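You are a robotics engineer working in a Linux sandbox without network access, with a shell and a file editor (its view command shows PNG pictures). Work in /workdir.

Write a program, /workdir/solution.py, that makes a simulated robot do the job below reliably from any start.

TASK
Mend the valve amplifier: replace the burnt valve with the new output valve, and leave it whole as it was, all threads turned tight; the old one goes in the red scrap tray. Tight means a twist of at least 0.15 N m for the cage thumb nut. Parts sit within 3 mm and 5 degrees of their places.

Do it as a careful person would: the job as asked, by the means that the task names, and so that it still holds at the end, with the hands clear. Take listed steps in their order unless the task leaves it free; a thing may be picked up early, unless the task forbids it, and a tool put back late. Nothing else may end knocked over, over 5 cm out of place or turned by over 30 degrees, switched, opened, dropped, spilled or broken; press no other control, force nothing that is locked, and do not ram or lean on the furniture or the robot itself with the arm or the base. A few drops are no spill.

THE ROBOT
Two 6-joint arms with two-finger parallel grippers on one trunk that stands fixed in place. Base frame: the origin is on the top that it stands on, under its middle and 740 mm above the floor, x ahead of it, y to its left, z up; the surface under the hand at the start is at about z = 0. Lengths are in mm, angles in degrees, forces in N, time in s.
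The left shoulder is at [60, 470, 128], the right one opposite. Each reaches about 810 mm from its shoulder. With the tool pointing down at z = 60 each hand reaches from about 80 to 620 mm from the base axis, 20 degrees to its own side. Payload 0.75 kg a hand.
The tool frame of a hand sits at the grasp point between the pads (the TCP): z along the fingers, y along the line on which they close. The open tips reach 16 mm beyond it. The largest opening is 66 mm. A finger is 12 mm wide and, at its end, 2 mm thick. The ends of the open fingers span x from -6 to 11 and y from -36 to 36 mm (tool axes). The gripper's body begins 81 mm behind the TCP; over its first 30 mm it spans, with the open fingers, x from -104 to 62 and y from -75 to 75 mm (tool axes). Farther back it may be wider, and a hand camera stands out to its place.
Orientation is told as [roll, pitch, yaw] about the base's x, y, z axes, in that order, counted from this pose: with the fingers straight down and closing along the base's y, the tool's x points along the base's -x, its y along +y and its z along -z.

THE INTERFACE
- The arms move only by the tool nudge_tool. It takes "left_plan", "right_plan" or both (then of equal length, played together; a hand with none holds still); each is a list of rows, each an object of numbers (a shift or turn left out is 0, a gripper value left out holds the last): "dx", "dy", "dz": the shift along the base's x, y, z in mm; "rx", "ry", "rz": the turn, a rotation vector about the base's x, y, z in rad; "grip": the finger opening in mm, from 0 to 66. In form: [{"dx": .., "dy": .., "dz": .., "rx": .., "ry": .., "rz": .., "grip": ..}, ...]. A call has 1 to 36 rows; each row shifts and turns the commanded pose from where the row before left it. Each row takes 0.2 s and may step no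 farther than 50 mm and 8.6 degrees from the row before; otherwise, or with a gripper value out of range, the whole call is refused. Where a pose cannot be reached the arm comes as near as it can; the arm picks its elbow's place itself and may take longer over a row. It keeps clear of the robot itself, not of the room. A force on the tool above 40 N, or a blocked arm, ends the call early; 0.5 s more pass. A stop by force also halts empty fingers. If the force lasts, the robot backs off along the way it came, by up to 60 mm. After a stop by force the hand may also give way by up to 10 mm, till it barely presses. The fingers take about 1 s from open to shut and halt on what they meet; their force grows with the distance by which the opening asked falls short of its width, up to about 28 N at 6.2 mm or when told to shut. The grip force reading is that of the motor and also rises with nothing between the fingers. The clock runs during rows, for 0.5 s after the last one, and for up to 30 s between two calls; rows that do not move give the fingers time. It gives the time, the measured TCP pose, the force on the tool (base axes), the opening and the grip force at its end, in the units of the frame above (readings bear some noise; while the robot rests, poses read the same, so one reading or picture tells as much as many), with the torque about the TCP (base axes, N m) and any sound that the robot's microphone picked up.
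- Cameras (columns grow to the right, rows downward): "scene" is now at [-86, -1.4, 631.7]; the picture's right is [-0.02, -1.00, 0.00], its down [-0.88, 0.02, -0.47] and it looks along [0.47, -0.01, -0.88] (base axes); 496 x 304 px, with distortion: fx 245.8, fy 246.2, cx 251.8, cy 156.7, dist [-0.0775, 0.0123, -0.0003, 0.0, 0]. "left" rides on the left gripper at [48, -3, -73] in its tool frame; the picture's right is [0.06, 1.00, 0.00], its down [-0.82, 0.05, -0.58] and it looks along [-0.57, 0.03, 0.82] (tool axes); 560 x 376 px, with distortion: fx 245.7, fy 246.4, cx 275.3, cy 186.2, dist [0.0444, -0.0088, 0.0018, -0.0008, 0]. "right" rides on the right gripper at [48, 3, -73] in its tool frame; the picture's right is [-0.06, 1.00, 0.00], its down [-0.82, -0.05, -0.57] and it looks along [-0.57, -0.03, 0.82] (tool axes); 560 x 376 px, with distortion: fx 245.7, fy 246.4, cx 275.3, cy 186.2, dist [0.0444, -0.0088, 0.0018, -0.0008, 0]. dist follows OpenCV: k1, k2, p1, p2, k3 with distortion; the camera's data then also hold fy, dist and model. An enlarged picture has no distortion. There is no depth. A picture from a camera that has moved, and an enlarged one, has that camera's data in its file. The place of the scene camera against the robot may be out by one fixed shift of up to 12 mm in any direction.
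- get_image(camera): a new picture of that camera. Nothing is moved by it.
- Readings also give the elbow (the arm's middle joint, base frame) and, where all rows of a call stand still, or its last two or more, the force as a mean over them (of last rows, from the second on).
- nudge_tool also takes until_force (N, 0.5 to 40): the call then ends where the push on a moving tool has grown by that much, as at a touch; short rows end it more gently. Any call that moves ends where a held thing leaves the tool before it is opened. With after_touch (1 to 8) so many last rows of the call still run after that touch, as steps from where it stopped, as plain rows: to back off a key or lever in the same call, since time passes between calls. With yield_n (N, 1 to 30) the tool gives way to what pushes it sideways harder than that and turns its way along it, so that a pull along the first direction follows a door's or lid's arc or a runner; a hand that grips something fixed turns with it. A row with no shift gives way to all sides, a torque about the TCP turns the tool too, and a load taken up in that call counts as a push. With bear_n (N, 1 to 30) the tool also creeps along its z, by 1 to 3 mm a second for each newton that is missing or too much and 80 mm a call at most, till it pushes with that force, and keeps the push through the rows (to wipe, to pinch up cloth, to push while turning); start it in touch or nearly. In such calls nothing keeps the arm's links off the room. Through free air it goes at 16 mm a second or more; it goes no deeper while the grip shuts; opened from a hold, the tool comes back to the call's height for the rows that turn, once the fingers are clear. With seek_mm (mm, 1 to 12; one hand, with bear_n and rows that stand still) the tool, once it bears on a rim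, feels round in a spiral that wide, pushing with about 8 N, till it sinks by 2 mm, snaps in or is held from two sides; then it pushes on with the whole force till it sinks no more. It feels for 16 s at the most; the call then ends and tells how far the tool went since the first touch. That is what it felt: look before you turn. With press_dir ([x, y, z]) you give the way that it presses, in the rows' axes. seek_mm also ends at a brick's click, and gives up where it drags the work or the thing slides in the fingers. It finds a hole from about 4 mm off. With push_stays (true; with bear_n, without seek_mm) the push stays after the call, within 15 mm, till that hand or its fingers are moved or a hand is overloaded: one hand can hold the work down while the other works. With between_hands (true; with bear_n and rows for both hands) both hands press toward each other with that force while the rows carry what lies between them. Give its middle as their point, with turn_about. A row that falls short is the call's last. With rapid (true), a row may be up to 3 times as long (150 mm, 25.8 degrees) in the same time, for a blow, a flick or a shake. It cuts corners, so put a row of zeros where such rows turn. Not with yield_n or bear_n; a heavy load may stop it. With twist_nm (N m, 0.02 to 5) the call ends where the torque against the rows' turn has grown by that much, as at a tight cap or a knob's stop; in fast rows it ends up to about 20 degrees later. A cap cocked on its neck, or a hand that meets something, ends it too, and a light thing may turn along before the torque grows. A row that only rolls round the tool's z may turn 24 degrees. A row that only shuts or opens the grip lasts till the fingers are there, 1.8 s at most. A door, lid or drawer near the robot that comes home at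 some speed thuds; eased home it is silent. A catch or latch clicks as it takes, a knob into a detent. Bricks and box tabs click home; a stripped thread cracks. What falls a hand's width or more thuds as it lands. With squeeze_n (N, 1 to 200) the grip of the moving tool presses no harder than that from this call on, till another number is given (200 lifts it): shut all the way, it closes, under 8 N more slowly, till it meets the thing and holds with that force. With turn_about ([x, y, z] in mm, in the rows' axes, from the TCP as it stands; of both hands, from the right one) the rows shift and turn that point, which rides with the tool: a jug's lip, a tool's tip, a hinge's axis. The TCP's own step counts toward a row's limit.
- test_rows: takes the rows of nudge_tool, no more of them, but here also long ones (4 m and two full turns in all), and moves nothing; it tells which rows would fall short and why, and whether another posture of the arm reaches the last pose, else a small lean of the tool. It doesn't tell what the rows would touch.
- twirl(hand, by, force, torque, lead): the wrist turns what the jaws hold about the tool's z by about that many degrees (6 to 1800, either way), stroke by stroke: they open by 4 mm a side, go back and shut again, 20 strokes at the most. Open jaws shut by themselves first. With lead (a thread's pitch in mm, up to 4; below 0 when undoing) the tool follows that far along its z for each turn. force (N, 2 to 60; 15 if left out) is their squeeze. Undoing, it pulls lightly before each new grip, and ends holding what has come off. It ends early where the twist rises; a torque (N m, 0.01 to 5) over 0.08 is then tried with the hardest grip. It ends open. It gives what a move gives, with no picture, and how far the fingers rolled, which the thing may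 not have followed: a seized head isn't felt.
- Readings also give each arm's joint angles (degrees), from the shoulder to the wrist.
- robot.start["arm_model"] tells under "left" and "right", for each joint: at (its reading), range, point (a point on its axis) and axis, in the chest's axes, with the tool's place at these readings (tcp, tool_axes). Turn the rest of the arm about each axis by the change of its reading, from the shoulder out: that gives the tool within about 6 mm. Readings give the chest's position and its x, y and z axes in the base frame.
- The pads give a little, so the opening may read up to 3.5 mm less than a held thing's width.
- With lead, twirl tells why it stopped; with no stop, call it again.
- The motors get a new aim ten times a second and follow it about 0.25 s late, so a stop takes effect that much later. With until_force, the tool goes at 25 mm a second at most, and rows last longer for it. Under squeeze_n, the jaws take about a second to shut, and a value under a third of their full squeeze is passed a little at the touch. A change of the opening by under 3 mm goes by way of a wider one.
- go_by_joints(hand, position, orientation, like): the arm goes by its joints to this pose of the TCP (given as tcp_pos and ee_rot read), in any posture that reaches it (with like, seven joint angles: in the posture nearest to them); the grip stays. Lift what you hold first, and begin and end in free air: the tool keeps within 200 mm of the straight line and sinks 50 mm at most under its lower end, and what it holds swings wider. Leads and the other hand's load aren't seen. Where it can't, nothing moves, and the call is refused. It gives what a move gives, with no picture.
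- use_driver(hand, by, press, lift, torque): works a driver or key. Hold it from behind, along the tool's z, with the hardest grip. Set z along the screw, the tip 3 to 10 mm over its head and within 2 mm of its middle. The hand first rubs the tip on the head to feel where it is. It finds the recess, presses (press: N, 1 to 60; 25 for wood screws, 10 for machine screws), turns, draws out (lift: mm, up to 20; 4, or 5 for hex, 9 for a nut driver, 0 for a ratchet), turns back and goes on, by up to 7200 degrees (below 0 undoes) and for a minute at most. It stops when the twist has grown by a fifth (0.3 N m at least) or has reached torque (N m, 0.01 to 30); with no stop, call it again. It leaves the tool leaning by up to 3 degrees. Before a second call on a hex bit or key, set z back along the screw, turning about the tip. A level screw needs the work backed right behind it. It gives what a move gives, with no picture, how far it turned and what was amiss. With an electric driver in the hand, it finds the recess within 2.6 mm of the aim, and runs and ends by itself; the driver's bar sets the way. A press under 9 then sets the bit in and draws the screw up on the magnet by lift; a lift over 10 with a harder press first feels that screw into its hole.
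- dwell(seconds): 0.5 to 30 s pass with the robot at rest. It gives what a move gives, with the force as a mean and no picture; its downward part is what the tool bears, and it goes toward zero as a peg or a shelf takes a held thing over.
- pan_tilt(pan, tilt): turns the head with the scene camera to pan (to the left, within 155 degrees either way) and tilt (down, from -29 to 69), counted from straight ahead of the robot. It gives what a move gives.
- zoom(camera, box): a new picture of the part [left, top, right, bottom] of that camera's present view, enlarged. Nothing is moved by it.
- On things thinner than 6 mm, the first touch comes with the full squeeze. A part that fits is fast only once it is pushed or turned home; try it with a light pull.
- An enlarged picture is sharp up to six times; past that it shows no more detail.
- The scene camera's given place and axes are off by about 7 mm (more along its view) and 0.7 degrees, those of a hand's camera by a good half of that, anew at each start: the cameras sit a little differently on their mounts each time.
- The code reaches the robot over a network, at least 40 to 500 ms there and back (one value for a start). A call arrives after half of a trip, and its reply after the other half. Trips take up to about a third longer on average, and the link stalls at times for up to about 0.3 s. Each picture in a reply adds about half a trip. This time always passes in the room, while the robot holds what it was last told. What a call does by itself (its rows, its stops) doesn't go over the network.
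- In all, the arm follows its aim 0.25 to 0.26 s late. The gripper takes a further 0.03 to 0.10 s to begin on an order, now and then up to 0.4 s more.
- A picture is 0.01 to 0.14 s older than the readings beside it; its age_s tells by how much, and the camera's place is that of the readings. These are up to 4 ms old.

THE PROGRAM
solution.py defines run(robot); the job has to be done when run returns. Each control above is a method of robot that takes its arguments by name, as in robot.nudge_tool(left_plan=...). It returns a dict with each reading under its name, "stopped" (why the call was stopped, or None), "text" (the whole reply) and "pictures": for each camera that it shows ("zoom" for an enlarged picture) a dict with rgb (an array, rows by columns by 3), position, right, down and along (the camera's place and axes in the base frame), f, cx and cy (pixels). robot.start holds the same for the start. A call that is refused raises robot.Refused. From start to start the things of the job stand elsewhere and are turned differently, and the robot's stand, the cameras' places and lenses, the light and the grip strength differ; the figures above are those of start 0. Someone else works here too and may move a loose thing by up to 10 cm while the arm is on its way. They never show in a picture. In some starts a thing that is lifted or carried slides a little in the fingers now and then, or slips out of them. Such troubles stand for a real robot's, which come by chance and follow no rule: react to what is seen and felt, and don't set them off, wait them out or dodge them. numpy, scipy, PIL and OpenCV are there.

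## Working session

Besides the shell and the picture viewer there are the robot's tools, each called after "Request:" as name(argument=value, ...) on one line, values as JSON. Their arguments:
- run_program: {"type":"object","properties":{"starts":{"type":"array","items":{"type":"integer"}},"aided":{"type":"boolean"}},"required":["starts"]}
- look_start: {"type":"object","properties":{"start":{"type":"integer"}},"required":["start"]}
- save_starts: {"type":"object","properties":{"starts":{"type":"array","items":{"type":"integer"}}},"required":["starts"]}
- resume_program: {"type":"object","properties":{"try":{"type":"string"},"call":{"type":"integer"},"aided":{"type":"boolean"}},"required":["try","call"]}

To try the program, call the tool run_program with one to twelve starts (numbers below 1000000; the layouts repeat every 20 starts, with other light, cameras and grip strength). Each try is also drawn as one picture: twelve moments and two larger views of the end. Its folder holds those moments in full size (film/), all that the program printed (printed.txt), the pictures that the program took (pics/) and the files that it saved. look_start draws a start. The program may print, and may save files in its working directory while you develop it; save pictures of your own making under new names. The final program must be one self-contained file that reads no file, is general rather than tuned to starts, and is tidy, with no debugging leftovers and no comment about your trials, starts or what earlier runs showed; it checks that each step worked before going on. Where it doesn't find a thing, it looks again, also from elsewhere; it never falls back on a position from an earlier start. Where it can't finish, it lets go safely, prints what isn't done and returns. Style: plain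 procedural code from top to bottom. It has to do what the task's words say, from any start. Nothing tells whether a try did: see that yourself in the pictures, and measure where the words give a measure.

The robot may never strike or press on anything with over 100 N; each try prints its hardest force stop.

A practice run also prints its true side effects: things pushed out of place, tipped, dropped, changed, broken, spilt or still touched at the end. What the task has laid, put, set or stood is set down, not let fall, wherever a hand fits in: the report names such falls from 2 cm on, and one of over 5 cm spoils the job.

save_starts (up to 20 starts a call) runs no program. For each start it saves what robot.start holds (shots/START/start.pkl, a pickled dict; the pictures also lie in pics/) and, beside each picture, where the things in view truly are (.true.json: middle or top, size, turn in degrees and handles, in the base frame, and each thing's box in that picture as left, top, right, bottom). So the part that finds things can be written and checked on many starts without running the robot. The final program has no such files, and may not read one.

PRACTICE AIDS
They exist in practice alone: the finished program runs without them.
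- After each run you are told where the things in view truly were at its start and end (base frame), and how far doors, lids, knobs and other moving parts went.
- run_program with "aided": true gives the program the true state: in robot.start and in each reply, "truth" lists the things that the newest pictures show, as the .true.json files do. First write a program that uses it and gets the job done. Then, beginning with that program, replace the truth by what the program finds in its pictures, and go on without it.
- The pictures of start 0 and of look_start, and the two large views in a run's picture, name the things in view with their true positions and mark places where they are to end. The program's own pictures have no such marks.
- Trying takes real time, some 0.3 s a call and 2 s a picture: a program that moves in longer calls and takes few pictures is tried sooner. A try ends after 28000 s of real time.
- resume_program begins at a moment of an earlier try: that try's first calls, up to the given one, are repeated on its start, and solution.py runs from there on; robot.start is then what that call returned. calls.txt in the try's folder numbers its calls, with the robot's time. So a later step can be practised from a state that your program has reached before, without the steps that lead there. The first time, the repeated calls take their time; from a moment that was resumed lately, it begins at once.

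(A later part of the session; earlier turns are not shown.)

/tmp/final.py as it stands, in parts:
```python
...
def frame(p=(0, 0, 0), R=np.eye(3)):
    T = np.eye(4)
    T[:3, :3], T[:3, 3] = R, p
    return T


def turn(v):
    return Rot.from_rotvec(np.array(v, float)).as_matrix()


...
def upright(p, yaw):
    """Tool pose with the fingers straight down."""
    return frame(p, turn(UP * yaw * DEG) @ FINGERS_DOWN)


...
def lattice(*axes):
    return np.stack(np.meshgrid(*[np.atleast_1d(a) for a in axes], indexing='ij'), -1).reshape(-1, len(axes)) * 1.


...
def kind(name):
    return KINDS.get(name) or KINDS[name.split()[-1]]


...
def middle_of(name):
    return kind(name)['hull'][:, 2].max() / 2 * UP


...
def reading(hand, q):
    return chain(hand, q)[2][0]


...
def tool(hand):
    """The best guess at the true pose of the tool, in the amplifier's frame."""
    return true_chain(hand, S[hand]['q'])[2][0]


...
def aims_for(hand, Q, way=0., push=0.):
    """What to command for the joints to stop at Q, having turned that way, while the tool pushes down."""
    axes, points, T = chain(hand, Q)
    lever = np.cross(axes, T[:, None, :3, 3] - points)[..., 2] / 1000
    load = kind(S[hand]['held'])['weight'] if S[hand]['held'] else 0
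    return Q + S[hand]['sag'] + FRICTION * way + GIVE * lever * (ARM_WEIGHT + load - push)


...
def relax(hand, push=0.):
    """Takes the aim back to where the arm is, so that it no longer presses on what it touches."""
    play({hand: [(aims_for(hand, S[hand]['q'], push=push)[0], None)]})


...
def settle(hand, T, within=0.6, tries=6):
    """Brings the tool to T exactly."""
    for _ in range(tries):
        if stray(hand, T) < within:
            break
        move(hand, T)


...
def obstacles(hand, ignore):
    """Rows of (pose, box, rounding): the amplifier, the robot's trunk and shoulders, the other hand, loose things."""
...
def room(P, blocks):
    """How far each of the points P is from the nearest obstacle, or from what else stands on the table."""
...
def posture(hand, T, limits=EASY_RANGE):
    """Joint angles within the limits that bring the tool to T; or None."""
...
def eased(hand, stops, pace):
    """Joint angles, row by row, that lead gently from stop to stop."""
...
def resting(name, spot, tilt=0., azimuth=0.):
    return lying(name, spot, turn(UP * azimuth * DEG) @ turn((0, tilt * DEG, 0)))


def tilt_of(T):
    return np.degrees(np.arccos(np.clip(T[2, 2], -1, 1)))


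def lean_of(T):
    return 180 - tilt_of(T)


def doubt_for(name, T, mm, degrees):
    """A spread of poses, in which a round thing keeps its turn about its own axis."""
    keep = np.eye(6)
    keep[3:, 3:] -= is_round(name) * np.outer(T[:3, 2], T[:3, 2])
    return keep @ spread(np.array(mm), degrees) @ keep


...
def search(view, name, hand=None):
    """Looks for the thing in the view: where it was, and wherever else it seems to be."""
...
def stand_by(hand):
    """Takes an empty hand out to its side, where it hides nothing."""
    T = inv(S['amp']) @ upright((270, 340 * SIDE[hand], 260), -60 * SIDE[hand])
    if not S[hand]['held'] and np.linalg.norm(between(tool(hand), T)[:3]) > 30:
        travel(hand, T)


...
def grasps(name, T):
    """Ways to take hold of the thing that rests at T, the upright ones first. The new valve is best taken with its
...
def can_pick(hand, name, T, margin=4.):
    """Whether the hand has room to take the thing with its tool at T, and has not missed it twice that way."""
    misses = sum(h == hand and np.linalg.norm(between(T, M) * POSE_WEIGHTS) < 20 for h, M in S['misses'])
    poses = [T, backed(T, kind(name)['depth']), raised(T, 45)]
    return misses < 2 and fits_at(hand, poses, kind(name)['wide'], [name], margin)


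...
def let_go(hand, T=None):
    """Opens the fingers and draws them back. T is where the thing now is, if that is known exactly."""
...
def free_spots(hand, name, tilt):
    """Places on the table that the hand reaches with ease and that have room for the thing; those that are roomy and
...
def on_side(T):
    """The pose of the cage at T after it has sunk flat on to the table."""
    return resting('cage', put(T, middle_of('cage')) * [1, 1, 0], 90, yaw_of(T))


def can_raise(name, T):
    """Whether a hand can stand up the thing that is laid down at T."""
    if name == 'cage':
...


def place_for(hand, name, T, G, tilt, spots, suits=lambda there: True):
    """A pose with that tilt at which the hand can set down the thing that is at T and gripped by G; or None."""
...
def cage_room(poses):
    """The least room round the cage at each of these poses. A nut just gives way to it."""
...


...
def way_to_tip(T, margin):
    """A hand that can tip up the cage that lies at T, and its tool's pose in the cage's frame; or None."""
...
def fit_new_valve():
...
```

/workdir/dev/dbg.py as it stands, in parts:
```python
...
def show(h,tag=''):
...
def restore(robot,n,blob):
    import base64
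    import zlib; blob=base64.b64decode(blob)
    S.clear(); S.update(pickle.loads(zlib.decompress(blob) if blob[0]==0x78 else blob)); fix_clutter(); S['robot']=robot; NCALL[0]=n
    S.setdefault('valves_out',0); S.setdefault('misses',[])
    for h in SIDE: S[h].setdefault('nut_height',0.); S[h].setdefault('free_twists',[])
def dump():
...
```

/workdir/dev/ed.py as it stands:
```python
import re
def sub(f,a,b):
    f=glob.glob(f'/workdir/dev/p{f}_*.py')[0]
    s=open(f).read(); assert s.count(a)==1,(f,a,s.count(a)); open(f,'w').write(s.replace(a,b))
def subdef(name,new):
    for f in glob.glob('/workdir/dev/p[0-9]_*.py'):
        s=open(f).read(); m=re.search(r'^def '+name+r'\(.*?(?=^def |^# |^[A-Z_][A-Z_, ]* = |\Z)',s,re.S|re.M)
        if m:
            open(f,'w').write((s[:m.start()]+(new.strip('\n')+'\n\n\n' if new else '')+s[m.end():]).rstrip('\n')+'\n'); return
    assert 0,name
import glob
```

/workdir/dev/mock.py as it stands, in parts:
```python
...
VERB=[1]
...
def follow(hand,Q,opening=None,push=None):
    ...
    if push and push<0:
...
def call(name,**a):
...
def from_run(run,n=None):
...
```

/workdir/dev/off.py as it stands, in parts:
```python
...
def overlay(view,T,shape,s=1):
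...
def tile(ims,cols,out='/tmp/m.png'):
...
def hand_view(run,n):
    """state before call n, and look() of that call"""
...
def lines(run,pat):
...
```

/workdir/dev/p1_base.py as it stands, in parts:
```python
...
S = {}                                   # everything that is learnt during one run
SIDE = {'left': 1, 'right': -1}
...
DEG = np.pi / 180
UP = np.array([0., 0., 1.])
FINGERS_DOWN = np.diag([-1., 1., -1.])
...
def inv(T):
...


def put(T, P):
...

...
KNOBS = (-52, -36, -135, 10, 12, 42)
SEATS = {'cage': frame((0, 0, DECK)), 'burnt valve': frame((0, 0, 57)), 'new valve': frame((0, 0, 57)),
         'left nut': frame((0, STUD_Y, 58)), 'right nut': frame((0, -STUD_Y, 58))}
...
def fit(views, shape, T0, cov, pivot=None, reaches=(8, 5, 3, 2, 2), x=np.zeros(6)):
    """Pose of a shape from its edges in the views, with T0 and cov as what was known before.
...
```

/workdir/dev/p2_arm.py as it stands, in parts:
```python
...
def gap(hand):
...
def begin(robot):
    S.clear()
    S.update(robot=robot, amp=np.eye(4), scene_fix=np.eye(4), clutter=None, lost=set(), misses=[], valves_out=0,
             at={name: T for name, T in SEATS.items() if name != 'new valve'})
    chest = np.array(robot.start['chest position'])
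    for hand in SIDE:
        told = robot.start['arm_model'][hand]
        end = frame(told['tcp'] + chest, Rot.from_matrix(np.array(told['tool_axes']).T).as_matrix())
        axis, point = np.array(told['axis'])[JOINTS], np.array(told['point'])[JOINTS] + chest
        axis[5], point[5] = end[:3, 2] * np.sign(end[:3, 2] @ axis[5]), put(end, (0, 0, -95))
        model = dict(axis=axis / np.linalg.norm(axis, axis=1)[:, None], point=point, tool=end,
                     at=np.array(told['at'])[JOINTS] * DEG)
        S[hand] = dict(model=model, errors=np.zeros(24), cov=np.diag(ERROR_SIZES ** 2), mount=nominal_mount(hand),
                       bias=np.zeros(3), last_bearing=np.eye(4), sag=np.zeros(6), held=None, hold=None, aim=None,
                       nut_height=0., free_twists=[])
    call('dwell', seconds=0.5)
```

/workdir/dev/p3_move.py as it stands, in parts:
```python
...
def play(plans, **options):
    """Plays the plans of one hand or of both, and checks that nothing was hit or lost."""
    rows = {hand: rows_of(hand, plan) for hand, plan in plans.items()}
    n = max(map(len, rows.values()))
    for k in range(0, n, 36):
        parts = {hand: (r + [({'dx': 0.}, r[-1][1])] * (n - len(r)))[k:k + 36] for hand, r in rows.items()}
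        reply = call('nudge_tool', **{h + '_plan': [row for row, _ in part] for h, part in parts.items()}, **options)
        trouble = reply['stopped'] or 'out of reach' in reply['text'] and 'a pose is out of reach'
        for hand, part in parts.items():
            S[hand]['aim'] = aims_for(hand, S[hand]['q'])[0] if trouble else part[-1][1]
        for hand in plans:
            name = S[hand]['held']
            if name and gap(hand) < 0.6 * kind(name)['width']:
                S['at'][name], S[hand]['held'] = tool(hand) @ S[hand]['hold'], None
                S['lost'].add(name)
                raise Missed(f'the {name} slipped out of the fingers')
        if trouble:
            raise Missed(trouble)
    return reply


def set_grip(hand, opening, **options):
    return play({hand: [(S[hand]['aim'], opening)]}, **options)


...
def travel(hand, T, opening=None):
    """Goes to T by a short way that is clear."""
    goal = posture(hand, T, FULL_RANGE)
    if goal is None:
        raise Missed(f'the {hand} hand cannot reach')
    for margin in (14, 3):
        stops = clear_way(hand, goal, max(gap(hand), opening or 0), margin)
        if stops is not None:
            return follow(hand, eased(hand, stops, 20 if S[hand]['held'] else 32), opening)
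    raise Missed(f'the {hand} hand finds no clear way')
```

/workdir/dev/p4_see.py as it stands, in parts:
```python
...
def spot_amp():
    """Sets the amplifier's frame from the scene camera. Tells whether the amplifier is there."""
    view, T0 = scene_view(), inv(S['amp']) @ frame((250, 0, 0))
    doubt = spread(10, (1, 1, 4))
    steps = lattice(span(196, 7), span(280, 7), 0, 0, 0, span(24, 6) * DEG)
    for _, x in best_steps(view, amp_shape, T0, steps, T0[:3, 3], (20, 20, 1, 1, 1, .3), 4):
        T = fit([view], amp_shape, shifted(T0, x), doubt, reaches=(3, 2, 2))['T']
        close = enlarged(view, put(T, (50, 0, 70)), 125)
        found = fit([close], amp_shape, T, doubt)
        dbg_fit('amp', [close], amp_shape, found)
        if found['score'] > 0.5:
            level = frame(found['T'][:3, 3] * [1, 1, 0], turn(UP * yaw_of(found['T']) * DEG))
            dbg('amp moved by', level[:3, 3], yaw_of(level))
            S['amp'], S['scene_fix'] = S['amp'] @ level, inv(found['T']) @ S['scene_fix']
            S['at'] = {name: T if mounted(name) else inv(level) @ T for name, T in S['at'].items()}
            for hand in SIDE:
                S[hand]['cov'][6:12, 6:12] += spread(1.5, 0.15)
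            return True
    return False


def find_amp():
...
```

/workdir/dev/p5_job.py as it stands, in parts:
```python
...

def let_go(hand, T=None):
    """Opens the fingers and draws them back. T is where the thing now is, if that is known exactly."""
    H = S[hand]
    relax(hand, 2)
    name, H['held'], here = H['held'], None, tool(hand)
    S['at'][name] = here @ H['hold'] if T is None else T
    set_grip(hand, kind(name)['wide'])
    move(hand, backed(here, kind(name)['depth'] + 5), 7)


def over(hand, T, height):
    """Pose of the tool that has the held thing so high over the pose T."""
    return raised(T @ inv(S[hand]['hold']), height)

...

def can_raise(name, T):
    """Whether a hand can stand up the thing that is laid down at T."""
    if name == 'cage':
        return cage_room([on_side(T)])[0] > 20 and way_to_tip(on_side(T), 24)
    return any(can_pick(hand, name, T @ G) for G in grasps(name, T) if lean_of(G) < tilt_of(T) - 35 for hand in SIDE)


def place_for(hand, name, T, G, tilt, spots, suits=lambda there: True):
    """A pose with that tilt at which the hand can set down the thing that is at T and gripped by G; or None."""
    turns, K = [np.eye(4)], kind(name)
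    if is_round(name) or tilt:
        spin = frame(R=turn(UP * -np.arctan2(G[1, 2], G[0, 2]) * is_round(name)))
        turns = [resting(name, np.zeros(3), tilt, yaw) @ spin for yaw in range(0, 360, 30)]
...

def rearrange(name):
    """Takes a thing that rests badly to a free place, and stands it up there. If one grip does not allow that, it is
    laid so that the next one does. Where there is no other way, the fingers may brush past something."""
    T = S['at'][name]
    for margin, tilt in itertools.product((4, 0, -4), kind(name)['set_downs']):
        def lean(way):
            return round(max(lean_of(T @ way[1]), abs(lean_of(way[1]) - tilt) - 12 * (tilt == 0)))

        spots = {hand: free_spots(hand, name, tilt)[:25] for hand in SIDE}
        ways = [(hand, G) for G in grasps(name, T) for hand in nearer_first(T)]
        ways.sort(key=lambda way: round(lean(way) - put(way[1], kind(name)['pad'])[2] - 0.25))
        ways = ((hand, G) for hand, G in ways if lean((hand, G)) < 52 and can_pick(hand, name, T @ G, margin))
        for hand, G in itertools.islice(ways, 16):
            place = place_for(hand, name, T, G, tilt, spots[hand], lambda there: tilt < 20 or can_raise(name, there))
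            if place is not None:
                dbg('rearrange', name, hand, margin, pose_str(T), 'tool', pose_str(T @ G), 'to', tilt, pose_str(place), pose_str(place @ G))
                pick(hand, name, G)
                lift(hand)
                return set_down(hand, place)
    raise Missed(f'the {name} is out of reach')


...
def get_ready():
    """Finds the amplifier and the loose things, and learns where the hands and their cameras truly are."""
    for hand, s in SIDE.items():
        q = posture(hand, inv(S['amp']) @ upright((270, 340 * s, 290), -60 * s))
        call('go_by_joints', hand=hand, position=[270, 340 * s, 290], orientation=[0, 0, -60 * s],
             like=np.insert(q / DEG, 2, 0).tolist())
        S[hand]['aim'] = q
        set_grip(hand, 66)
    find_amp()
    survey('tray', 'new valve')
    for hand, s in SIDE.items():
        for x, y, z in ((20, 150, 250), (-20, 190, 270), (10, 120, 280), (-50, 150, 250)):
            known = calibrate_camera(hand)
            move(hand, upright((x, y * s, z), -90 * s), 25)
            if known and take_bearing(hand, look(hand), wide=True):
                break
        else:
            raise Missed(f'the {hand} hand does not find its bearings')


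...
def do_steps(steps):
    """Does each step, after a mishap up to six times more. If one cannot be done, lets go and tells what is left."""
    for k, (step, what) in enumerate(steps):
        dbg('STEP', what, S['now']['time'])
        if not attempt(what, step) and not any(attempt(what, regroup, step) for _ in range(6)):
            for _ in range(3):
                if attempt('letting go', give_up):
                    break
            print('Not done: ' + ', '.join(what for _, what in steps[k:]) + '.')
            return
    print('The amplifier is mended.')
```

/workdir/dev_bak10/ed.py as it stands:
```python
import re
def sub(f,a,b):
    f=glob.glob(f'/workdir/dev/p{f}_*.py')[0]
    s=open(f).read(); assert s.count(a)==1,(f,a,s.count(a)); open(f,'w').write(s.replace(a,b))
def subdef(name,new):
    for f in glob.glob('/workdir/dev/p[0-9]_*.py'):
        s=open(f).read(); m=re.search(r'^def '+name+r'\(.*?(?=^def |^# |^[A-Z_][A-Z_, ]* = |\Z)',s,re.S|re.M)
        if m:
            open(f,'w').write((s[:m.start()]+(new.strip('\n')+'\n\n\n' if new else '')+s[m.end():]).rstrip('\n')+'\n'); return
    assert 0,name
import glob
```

```bash
cd /workdir && cat > /tmp/e1.py <<'E'
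import glob; exec(open('/workdir/dev/ed.py').read())
sub(3,"""        for hand, part in parts.items():
            S[hand]['aim'] = aims_for(hand, S[hand]['q'])[0] if trouble else part[-1][1]
""","""        for hand in SIDE:
            if trouble and (hand in plans or hand + ' hand' in trouble):
                S[hand].update(aim=aims_for(hand, S[hand]['q'])[0], adrift=True)
            elif hand in plans:
                S[hand]['aim'] = parts[hand][-1][1]
""")
sub(3,'''def set_grip(''','''def aim_anew(hand, q):
    """Sends the arm to the joint angles q outright. Rows only add to the last aim, which a stop leaves in doubt."""
    S[hand].update(sag=np.zeros(6), adrift=False)
    aim = aims_for(hand, q)[0]
    T = reading(hand, aim)
    call('go_by_joints', hand=hand, position=T[:3, 3].tolist(), like=np.insert(aim / DEG, 2, 0).tolist(),
         orientation=Rot.from_matrix(T[:3, :3] @ FINGERS_DOWN).as_euler('xyz', degrees=True).tolist())
    S[hand]['aim'] = aim


def set_grip(''')
sub(3,"""            return follow(hand, eased(hand, stops, 20 if S[hand]['held'] else 32), opening)
""","""            follow(hand, eased(hand, stops, 20 if S[hand]['held'] else 32), opening)
            if S[hand]['adrift']:
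                aim_anew(hand, goal)
            return
""")
sub(2,"""                       nut_height=0., free_twists=[])""","""                       adrift=False, nut_height=0., free_twists=[])""")
sub(5,"""        q = posture(hand, inv(S['amp']) @ upright((270, 340 * s, 290), -60 * s))
        call('go_by_joints', hand=hand, position=[270, 340 * s, 290], orientation=[0, 0, -60 * s],
             like=np.insert(q / DEG, 2, 0).tolist())
        S[hand]['aim'] = q
""","""        aim_anew(hand, posture(hand, inv(S['amp']) @ upright((270, 340 * s, 284), -60 * s)))
""")
sub(5,"""def let_go(hand, T=None):
    \"\"\"Opens the fingers and draws them back. T is where the thing now is, if that is known exactly.\"\"\"
    H = S[hand]
    relax(hand, 2)
    name, H['held'], here = H['held'], None, tool(hand)
    S['at'][name] = here @ H['hold'] if T is None else T
""","""def let_go(hand, T=None):
    \"\"\"Opens the fingers and draws them back. T is where the thing now is, if that is known exactly. The hand sags
    as it lets go, so the fingers first steady a valve that stands free on its narrow spigot.\"\"\"
    H = S[hand]
    wobbly = T is None and H['held'].endswith('valve')
    relax(hand, 0 if wobbly else 2)
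    name, H['held'], here = H['held'], None, tool(hand)
    S['at'][name] = here @ H['hold'] if T is None else T
    if wobbly:
        set_grip(hand, gap(hand) + 4)
        settle(hand, here, 1, 3)
        show(hand, 'steadied')
""")
sub(5,'''def can_raise(name, T):
    """Whether a hand can stand up the thing that is laid down at T."""
    if name == 'cage':
        return cage_room([on_side(T)])[0] > 20 and way_to_tip(on_side(T), 24)
    return any(can_pick(hand, name, T @ G) for G in grasps(name, T) if lean_of(G) < tilt_of(T) - 35 for hand in SIDE)
''','''def can_raise(name, T):
    """Whether a hand can stand up the thing that is laid down at T, even if it comes to rest a little off."""
    if name == 'cage':
        return cage_room([on_side(T)])[0] > 20 and way_to_tip(on_side(T), 24)
    ways = ((hand, G) for G in grasps(name, T) if lean_of(G) < tilt_of(T) - 35 for hand in SIDE)
    if name.endswith('nut'):
        return any(can_pick(hand, name, T @ G) for hand, G in ways)
    nearby = [T] + [frame(shift) @ T for shift in lattice((-7, 7), (-7, 7), 0)]
    ways = ((hand, G) for hand, G in ways if all(can_pick(hand, name, P @ G) for P in nearby))
    return any(place_for(hand, name, T, G, 0, free_spots(hand, name, 0)[:25]) is not None
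               for hand, G in itertools.islice(ways, 3))
''')
sub(5,"""        spots = {hand: free_spots(hand, name, tilt)[:25] for hand in SIDE}
""","""        spots = {hand: free_spots(hand, name, tilt)[:25] for hand in SIDE}
""")
sub(5,"for _ in range(6)):\n            for _ in range(3)","for _ in range(8)):\n            for _ in range(3)")
sub(5,"after a mishap up to six times more","after a mishap up to eight times more")
E
python3 /tmp/e1.py && sed -i "s/S\[h\].setdefault('nut_height',0.);/S[h].setdefault('nut_height',0.); S[h].setdefault('adrift',False);/" dev/off.py dev/dbg.py && grep -n "adrift" dev/*.py | cut -c1-120
cat > /tmp/t8.py <<'E'
exec(open('/workdir/dev/mock.py').read())
VERB[0]=0
rng=np.random.default_rng(int(sys.argv[1]))
ok=N=0
for r in ('043_start518','043_start502','043_start509','043_start500','043_start507'):
  n=lines(r,'STEP fitting')[0][0]
  for k in range(int(sys.argv[2])):
    from_run(r,n)
    for h in SIDE: stand_by(h)
    name='new valve'
    while k or r[-2:]!='18':
        T=resting(name,np.array([rng.uniform(-200,-50),rng.uniform(-220,220),0]),92,rng.uniform(0,360))@frame(R=turn(UP*rng.uniform(0,6.28)))
        if room(put(T,kind(name)['hull']),obstacles('left',[name])).min()>1: S['at'][name]=T; break
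    T=S['at'][name]; t=time.time(); log=[]
    def dbg(*a):
        if a[0] in('rearrange',): log.append(f'{a[2]}>{a[8]}')
    try: fit_new_valve(); res='OK'; ok+=1
    except Missed as e: res=str(e)
    N+=1; print(r[-3:],put(T,middle_of(name)).round(),round(np.degrees(np.arctan2(T[1,2],T[0,2]))),log,res,round(time.time()-t),flush=True)
print(ok,N)
E
timeout 560 python3 /tmp/t8.py 1 6
```

```text
dev/dbg.py:52:    for h in SIDE: S[h].setdefault('nut_height',0.); S[h].setdefault('adrift',False); S[h].setdefault('fre
dev/off.py:31:    for h in SIDE: S[h].setdefault('nut_height',0.); S[h].setdefault('adrift',False); S[h].setdefault('fre
dev/off.py:49:    for h in SIDE: S[h].setdefault('nut_height',0.); S[h].setdefault('adrift',False); S[h].setdefault('fre
dev/p2_arm.py:173:                       adrift=False, nut_height=0., free_twists=[])
dev/p3_move.py:45:                S[hand].update(aim=aims_for(hand, S[hand]['q'])[0], adrift=True)
dev/p3_move.py:61:    S[hand].update(sag=np.zeros(6), adrift=False)
dev/p3_move.py:266:            if S[hand]['adrift']:
518 [-148. -161.   16.] 99 ['right>92', 'left>0'] OK 9
518 [-123.  198.   16.] 52 ['left>92', 'left>0'] OK 10
518 [-153.  -34.   16.] -62 ['right>0'] OK 4
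518 [-151.  127.   16.] 109 ['left>92', 'left>0'] OK 4
518 [-180.  -43.   16.] 73 ['left>92', 'left>0'] OK 5
518 [-176.  207.   16.] -174 ['left>0'] OK 3
502 [-106.  122.   16.] -139 ['left>0'] OK 4
502 [-194.   13.   16.] 165 ['left>0'] OK 4
502 [-104.  155.   16.] -147 ['left>0'] OK 3
502 [-178.  141.   16.] -114 ['left>0'] OK 5
502 [-171.  133.   16.] 69 ['left>92', 'left>0'] OK 4
502 [-159. -217.   16.] -128 ['right>0'] OK 5
509 [-79. 204.  16.] 54 ['left>92', 'left>0'] OK 6
509 [-99. 184.  16.] -62 ['left>92', 'left>0'] OK 6
509 [-141. -217.   16.] 94 ['right>92', 'right>0'] OK 8
509 [-184.   59.   16.] 137 ['left>0'] OK 6
509 [-161.  116.   16.] -109 ['left>92', 'left>0'] OK 6
509 [-112.  149.   16.] -98 ['left>92', 'left>0'] OK 6
500 [-133.  -58.   16.] 40 ['right>92', 'right>0'] OK 14
500 [-157.  -82.   16.] 113 ['right>92', 'left>0'] OK 8
500 [-110.  184.   16.] -112 ['left>0'] OK 4
500 [-124.  125.   16.] 106 ['left>92', 'left>0'] OK 6
500 [-121. -154.   16.] -13 ['right>0'] OK 5
500 [-156.  153.   16.] 45 ['left>0'] OK 3
507 [-141.  209.   16.] -135 ['left>0'] OK 9
507 [-170.  215.   16.] -87 ['left>92', 'left>0'] OK 13
507 [-197.  -86.   16.] 0 ['right>92', 'right>0'] OK 21
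507 [-146.  115.   16.] 10 ['left>92', 'left>0'] OK 13
507 [-119.  121.   16.] -169 ['left>92', 'left>0'] OK 10
507 [-195. -138.   16.] -117 ['right>0'] OK 5
30 30
```

```bash
cd /workdir && sed -n 318,405p dev/p1_base.py && cat > /tmp/a4.py <<'E'
exec(open('/workdir/dev/off.py').read())
import os
def dbg(*a): pass
runs=sorted(os.path.basename(r) for r in glob.glob('/workdir/runs/043_*'))
for r in runs:
    out=[]
    for n,l in lines(r,'hold (left|right) nut'):
        h,v=hand_view(r,n); T=S[h]['hold']; name=S[h]['held']; pad=np.array(kind(name)['pad'],float)
        res=[]
        for d in ((3,.5,.2),(.3,.5,5),(3,.5,5)):
            f=max((fit([v],nut_shape,T,doubt_for(name,T,d,(1,.4,1)),pad,(6,4,3,2,2),np.array([0,0,z,0,0,0.])) for z in ((0,4,8) if d[2]>1 else (0,))),key=lambda f:f['score'])
            res.append(f"{f['score']:.2f} {f['x'][0]:.1f}/{f['x'][2]:.1f}")
        first=any(n-3<=k<=n for k,_ in lines(r,'^.{4,7}pull '))
        out.append(f"{n}{'*' if first else ''}{h[0]}: "+' | '.join(res))
    print(r[-3:]); print('\n'.join('   '+o for o in out) if r[-3:] in('501','505','500','513') else '')
E
python3 /tmp/a4.py
```

```text
# ---------------------------------------------------------------- fitting shapes to pictures

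def picture_edges(view, T, E):
    uv = project(view, put(T, E[:, :3]))
    t = project(view, put(T, E[:, :3] + 0.5 * E[:, 3:])) - uv
    return uv, t / (np.linalg.norm(t, axis=1)[:, None] + 1e-9)


def nearest_edges(view, T, shape, reach):
    """For each edge point of the shape: the edge next to it in the picture, its normal, and a weight."""
    E = shape(put(inv(T), view['T'][:3, 3]))
    uv, t = picture_edges(view, T, E)
    ok = in_sight(view, uv)
    E, uv, t = E[ok], uv[ok], t[ok]
    n = np.c_[-t[:, 1], t[:, 0]]
    if not len(E):
        return E[:, :3], uv, n, np.zeros(0)
    s = np.arange(-reach - 1.5, reach + 1.51, 0.5)
    profile = sum(sample(view['im'], (uv + k * t)[:, None] + s[None, :, None] * n[:, None]) for k in (-1, 0, 1)) / 3
    g, s = np.linalg.norm(profile[:, 4:] - profile[:, :-4], axis=2) / 2, s[2:-2]
    peak = (g[:, 1:-1] >= g[:, :-2]) & (g[:, 1:-1] > g[:, 2:])
    merit = peak * np.sqrt(g[:, 1:-1]) * np.exp(-0.5 * (s[1:-1] / (0.7 * reach)) ** 2)
    i, k = merit.argmax(1) + 1, np.arange(len(E))
    before, best, after = g[k, i - 1], g[k, i], g[k, i + 1]
    offset = np.clip(s[i] + 0.25 * (before - after) / np.minimum(before - 2 * best + after, -1e-6), -reach, reach)
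    return E[:, :3], uv + offset[:, None] * n, n, np.clip((best - 2) / 8, 0, 1) * (merit.max(1) > 0)


def fit(views, shape, T0, cov, pivot=None, reaches=(8, 5, 3, 2, 2), x=np.zeros(6)):
    """Pose of a shape from its edges in the views, with T0 and cov as what was known before.
    Gives the pose, its step x from T0, the share of edges that match, and the information of the pictures."""
    L = np.linalg.cholesky(cov + spread(1e-4, 1e-4))
    z = np.linalg.solve(L, x)
    for reach in reaches:
        found = [(view,) + nearest_edges(view, shifted(T0, L @ z, pivot), shape, reach) for view in views]
        weight = np.concatenate([f[4] for f in found])
        if len(weight) < 12:
            return dict(T=T0, x=np.zeros(6), score=0., count=0, info=np.zeros((6, 6)))

        def misses(step):
            T = shifted(T0, step, pivot)
            return np.concatenate([((project(v, put(T, P)) - uv) * n).sum(1) for v, P, uv, n, _ in found])

        for _ in range(3):
            r = misses(L @ z)
            J = np.stack([(misses(L @ z + e * h) - r) / h for e, h in zip(np.eye(6), [.01] * 3 + [1e-4] * 3)], 1)
            W = weight / (1 + (r / (0.25 * reach)) ** 2) ** 2 / 2
            info = J.T @ (J * W[:, None])
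            z = z - np.linalg.solve(L.T @ info @ L + np.eye(6), L.T @ J.T @ (W * r) + z)
    match = weight * np.exp(-misses(L @ z) ** 2)
    return dict(T=shifted(T0, L @ z, pivot), x=L @ z, score=match.mean(), count=len(weight), info=info)


def edge_maps(view):
    """For twelve directions: how much of an edge of that direction lies near each pixel."""
    im = cv2.GaussianBlur(view['im'], (0, 0), 0.8)
    gx, gy = cv2.Sobel(im, -1, 1, 0) / 8, cv2.Sobel(im, -1, 0, 1) / 8
    maps = []
    for a in np.arange(12) * np.pi / 12:
        along = np.linalg.norm(gx * np.cos(a) + gy * np.sin(a), axis=2)
        across = np.linalg.norm(gy * np.cos(a) - gx * np.sin(a), axis=2)
        m = np.clip((across - 2 * along - 1) / 5, 0, 1).astype(np.float32)
        m[view['hidden']] = 0.1
        m = cv2.GaussianBlur(cv2.dilate(m, np.ones((3, 3))), (0, 0), 1.5)
        maps.append(m - 0.5 * cv2.GaussianBlur(m, (0, 0), 12))
    return np.pad(np.array(maps), ((0, 0), (1, 1), (1, 1)))


def best_steps(view, shape, T0, steps, pivot, apart, n, maps=None):
    """The n steps from T0, a way apart, at which the shape lies best on the picture's edges, each with its merit."""
    maps = edge_maps(view) if maps is None else maps
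    E = shape(put(inv(T0), view['T'][:3, 3]))
    E = E[::len(E) // 200 + 1]
    P, D = put(T0, E[:, :3]) - pivot, E[:, 3:] @ T0[:3, :3].T
    merit = []
    for part in np.array_split(steps, len(steps) // 1500 + 1):
        R = Rot.from_rotvec(part[:, 3:]).as_matrix().transpose(0, 2, 1)
        Q = P @ R + pivot + part[:, None, :3]
        uv = project(view, Q)
        t = project(view, Q + 0.5 * D @ R) - uv
        way = np.round(np.arctan2(t[..., 1], t[..., 0]) * 12 / np.pi).astype(int) % 12
        merit.append(maps[way, np.clip(uv[..., 1] + 1.5, 0, maps.shape[1] - 1).astype(int),
                          np.clip(uv[..., 0] + 1.5, 0, maps.shape[2] - 1).astype(int)].sum(1) / np.sqrt(len(E) + 1))
    merit, best = np.concatenate(merit), []
    for _ in range(n):
        best.append((merit.max(), steps[merit.argmax()]))
        merit[np.linalg.norm((steps - best[-1][1]) / apart, axis=1) < 1] = -np.inf
    return best
500
   59l: 0.72 -0.5/0.0 | 0.66 -0.0/-0.9 | 0.73 -0.8/0.7
   77r: 0.47 -1.1/-0.0 | 0.57 -0.1/-2.1 | 0.57 -0.5/-1.4
   258*l: 0.64 0.0/-0.0 | 0.65 0.0/0.0 | 0.63 0.2/-0.4
   260l: 0.44 -0.0/-0.0 | 0.50 0.0/-0.8 | 0.64 0.7/-1.7
   262l: 0.43 0.2/-0.0 | 0.41 0.0/0.1 | 0.48 1.1/-2.0
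   295*r: 0.57 0.2/-0.0 | 0.54 0.1/0.1 | 0.63 1.0/-1.2
   298r: 0.54 0.4/-0.0 | 0.52 0.0/0.8 | 0.59 1.5/-2.8
   305r: 0.53 0.1/-0.0 | 0.53 0.0/0.1 | 0.56 1.2/-2.8
   307r: 0.53 -0.0/-0.0 | 0.54 0.0/0.1 | 0.50 -0.0/0.4
501
   52l: 0.70 0.5/0.0 | 0.74 0.0/1.1 | 0.77 0.9/-1.1
   69r: 0.49 -0.5/-0.0 | 0.77 0.1/-1.8 | 0.78 0.3/-2.2
   239*l: 0.66 -0.0/-0.0 | 0.67 0.0/-0.1 | 0.67 0.1/-0.3
   241l: 0.48 -0.4/-0.0 | 0.52 0.0/-0.7 | 0.56 0.6/-1.4
   244l: 0.58 0.4/-0.0 | 0.56 0.0/0.3 | 0.59 0.8/-0.8
   269*r: 0.74 -0.2/-0.0 | 0.79 0.0/-0.5 | 0.80 0.1/-0.7
   271r: 0.17 -0.1/0.0 | 0.49 0.1/10.2 | 0.71 2.1/5.7
   278r: 0.46 -0.8/-0.0 | 0.68 0.1/5.8 | 0.64 0.4/4.9
   285r: 0.44 0.2/-0.0 | 0.56 0.1/8.3 | 0.67 1.4/4.8
502

503

505
   84r: 0.17 -0.3/-0.0 | 0.37 0.0/3.9 | 0.71 1.5/-0.2
   290*l: 0.60 -0.2/-0.0 | 0.64 0.0/-0.6 | 0.65 0.3/-1.0
   292l: 0.49 -0.2/-0.0 | 0.57 0.1/-0.7 | 0.72 0.8/-1.8
   295l: 0.58 0.0/-0.0 | 0.60 0.1/-0.1 | 0.67 0.4/-0.8
   338*r: 0.43 -0.5/0.0 | 0.41 -0.0/-0.6 | 0.43 -0.7/0.4
   340r: 0.35 0.1/0.0 | 0.49 0.0/-1.4 | 0.61 1.1/-2.9
   347r: 0.35 -0.0/-0.0 | 0.36 0.0/-0.1 | 0.43 1.2/2.0
   359r: 0.36 0.0/-0.0 | 0.39 0.0/3.5 | 0.42 1.0/2.3
   366r: 0.40 0.0/-0.0 | 0.42 0.1/-0.7 | 0.67 1.0/-2.0
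   375r: 0.37 -0.0/-0.0 | 0.41 0.0/-0.7 | 0.68 1.1/-2.3
   382r: 0.41 -0.0/-0.0 | 0.45 0.1/-0.7 | 0.66 0.9/-1.9
507

509

510

513
   53l: 0.70 -0.6/-0.0 | 0.73 -0.1/-1.4 | 0.73 -0.4/-0.6
   70r: 0.62 -0.5/0.0 | 0.77 0.1/-1.7 | 0.66 -0.9/1.1
   447*l: 0.76 -0.5/-0.0 | 0.75 -0.1/-1.0 | 0.77 -0.3/-0.5
   449l: 0.63 -0.0/-0.0 | 0.72 0.1/-0.7 | 0.81 0.5/-1.4
   456l: 0.69 -0.0/-0.0 | 0.72 0.0/-0.3 | 0.77 0.4/-1.1
   487*r: 0.56 -0.0/-0.0 | 0.55 0.0/-0.1 | 0.58 0.3/-0.7
   490r: 0.52 -0.0/0.0 | 0.53 -0.0/-0.1 | 0.56 0.5/-1.3
   493r: 0.55 -0.0/-0.0 | 0.56 0.0/-0.1 | 0.62 0.5/-0.9
515

518

519
```

```bash
cd /workdir && cat > /tmp/a5.py <<'E'
exec(open('/workdir/dev/off.py').read())
def dbg(*a): pass
r='043_start501'; ims=[]; ims2=[]
h,v=hand_view(r,269); T0=S[h]['hold']
for n in (269,271,278,285):
    h,v=hand_view(r,n); name=S[h]['held']; pad=np.array(kind(name)['pad'],float)
    fs=[fit([v],nut_shape,T0,doubt_for(name,T0,(4,.5,6),(1,15,1)),pad,(6,4,3,2,2),np.array([x,0,z,0,a*DEG,0.])) for z in (0,4,8) for x in (-3,0,3) for a in (-15,0,15)]
    fs.sort(key=lambda f:-f['score']); print(n,[(round(f['score'],2),f['x'][[0,2]].round(1).tolist(),round(f['x'][4]/DEG)) for f in fs[:5]])
    g=np.clip((v['rgb'][:,:,::-1]/255.)**0.6*255,0,255).astype(np.uint8)
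    ims.append(cv2.resize(g[95:205,215:325],None,fx=4,fy=4,interpolation=cv2.INTER_CUBIC)); ims2.append(overlay(v,fs[0]['T'],nut_shape,4)[380:820,860:1300])
tile(ims+ims2,4)
E
rm -f /tmp/m.png; python3 /tmp/a5.py
```

```text
269 [(np.float64(0.86), [1.5, -1.7], -20), (np.float64(0.86), [1.5, -1.7], -20), (np.float64(0.86), [1.5, -1.7], -20), (np.float64(0.8), [0.6, -1.4], 2), (np.float64(0.8), [0.3, -1.0], 1)]
271 [(np.float64(0.81), [3.3, 4.7], -18), (np.float64(0.81), [3.3, 4.7], -18), (np.float64(0.73), [2.1, 5.3], 2), (np.float64(0.72), [2.6, 4.9], 5), (np.float64(0.71), [2.6, 4.9], 5)]
278 [(np.float64(0.75), [4.4, 4.8], 2), (np.float64(0.75), [4.4, 4.8], 2), (np.float64(0.68), [3.5, 1.3], -19), (np.float64(0.48), [2.0, 3.0], -4), (np.float64(0.48), [2.0, 3.0], -4)]
285 [(np.float64(0.76), [4.5, 5.1], 2), (np.float64(0.65), [3.7, 1.6], -19), (np.float64(0.51), [3.5, 6.6], -2), (np.float64(0.5), [2.5, 2.5], -4), (np.float64(0.5), [2.5, 2.5], -4)]
```

View /tmp/m.png

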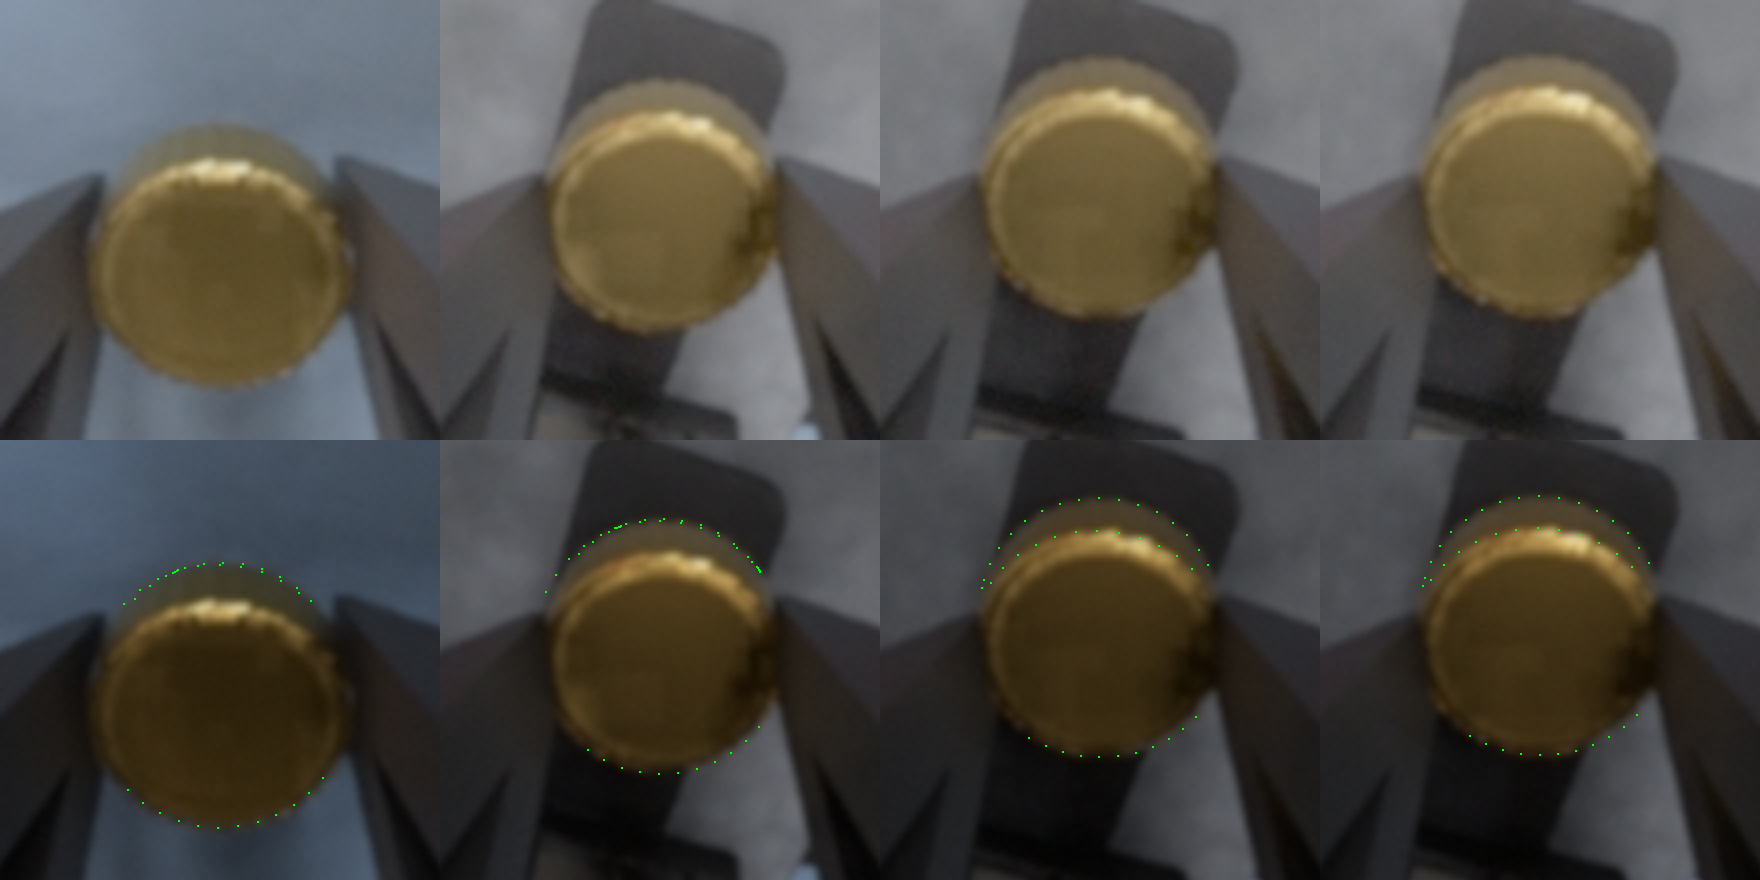

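```bash
cd /workdir && for r in runs/043_* runs/033_* runs/031_*; do echo -n "${r: -3}: "; awk '/STEP putting the thumb/{f=1} /STEP tight/{f=0} f' $r/dbg.txt | grep "touched\|strokes" | sed -E 's/.*touched (.).*\[ *[-0-9.]+ +[-0-9.]+ +([-0-9.]+) .*\[.*/\1\2/; s/.*strokes.*/OK/' | tr '\n' ' '; echo; done | paste - - - | cut -c1-240; grep -h "hold .* nut" runs/043_*/dbg.txt runs/033_*/dbg.txt runs/031_*/dbg.txt | sed -E 's/.*score ([0-9.]+) n [0-9]+ x \[ *([-0-9.]+) .*/\2 \1/' | sort -n | awk '{a[NR]=$0} END{for(i=1;i<=6;i++)printf "%s, ",a[i]; print ""; for(i=NR-12;i<=NR;i++)printf "%s, ",a[i]; print NR}'
```

```text
500: l-6.74 OK r-6.6 OK 	501: l-6.04 OK r-15.04 	502: l-6.67 OK r-6.57 OK 
503: l-6.97 OK r-5.57 OK 	505: l-6.24 OK r-8.64 r-8.63 r-5.77 OK 	507: l-6.21 OK r-5.36 OK 
509: l-6.38 OK r-6.39 OK 	510: l-6.69 OK r-5.65 OK 	513: l-6.56 OK r-6.12 OK 
515: l-6.52 OK r-5.93 OK 	518: 	519: l-6.6 OK r-6.47 OK 
300: l-6.08 OK r-7.26 OK 	302: l-5.9 OK r-6.85 OK 	304: l-5.89 OK 
305: l-6.97 OK r-7.69 OK 	308: l-6.71 OK r-6.62 OK 	309: l-6.75 OK r-6.14 OK 
311: l-0.45 l0.74 l1.13 l-6.45 OK r-5.31 OK 	314: l-7.52 OK r-4.87 OK 	315: l-5.88 OK r-7.84 OK 
316: l-0.09 l-6.71 OK r-6.17 OK 	317: 	318: l-6.79 OK r-5.62 OK 
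200: l-6.22 OK r-6. OK 	201: l-6.23 OK r-5.39 OK 	202: l-6.39 OK r-6.16 OK 
203: l-7.15 OK r-5.84 OK 	206: l-7.65 OK r-6.33 OK 	207: l-7.38 OK r-6.58 OK 
209: l-6.18 OK r-7.3 OK 	210: l-7.98 l-7.08 OK r-10.95 OK 	212: l-6.95 OK r-6.1 OK 
213: l-6.41 OK r-5.45 OK 	218: l-7. OK r-5.97 OK 	219: l-6. OK r-6.93 OK 
-4.57 0.39, -4.33 0.49, -4.2 0.40, -1.48 0.51, -1.45 0.64, -1.42 0.46, 
0.76 0.78, 0.79 0.75, 0.85 0.70, 0.89 0.69, 1.21 0.32, 1.35 0.69, 2.98 0.49, 3. 0.68, 3.34 0.57, 3.7 0.38, 4.08 0.55, 4.53 0.51, 4.62 0.50, 293
```

```bash
cd /workdir && cat > /tmp/a6.py <<'E'
exec(open('/workdir/dev/off.py').read())
import os,re
def dbg(*a): pass
runs=sorted(os.path.basename(r) for p in ('043','033','031','041') for r in glob.glob(f'/workdir/runs/{p}_*'))
ims=[]
for r in runs:
    L=lines(r,'hold (left|right) nut')
    for i,(n,l) in enumerate(L):
        x=float(re.search(r'x \[ *([-0-9.]+)',l).group(1))
        if abs(x)>2:
            print(r,l[:70])
            for m in (L[i-1][0],n):
                h,v=hand_view(r,m)
                g=np.clip((v['rgb'][:,:,::-1]/255.)**0.6*255,0,255).astype(np.uint8)
                g=cv2.resize(g[95:205,220:330],None,fx=2.5,fy=2.5,interpolation=cv2.INTER_CUBIC); cv2.putText(g,f'{r[-3:]} {m} {x if m==n else ""}',(3,14),0,.5,(0,255,255),1); ims.append(g)
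tile(ims,6)
E
rm -f /tmp/m.png; python3 /tmp/a6.py
```

```text
031_start210 [319] hold right nut score 0.57 n 34 x [ 3.34 -0.01  0.  ] [-0.03  0.0
033_start308 [268] hold left nut score 0.68 n 38 x [ 3.   -0.01  0.02] [ 0.02  0.02
033_start308 [270] hold left nut score 0.49 n 42 x [-4.33 -0.05 -0.01] [ 0.    0.01
033_start308 [274] hold left nut score 0.51 n 39 x [ 4.53 -0.03  0.  ] [ 0.01 -0.  
033_start315 [238] hold left nut score 0.39 n 45 x [-4.57 -0.02 -0.01] [-0.02 -0.01
033_start315 [243] hold left nut score 0.50 n 41 x [ 4.62 -0.01  0.  ] [0.01 0.01 0
043_start501 [271] hold right nut score 0.55 n 34 x [4.08 0.13 0.01] [ 0.02  0.   -
043_start501 [285] hold right nut score 0.49 n 43 x [2.98 0.08 0.  ] [-0.01  0.01  
043_start505 [340] hold right nut score 0.40 n 45 x [-4.2   0.05 -0.01] [-0.02 -0.0
043_start505 [359] hold right nut score 0.38 n 41 x [ 3.7  -0.05  0.  ] [-0.04 -0. 
```

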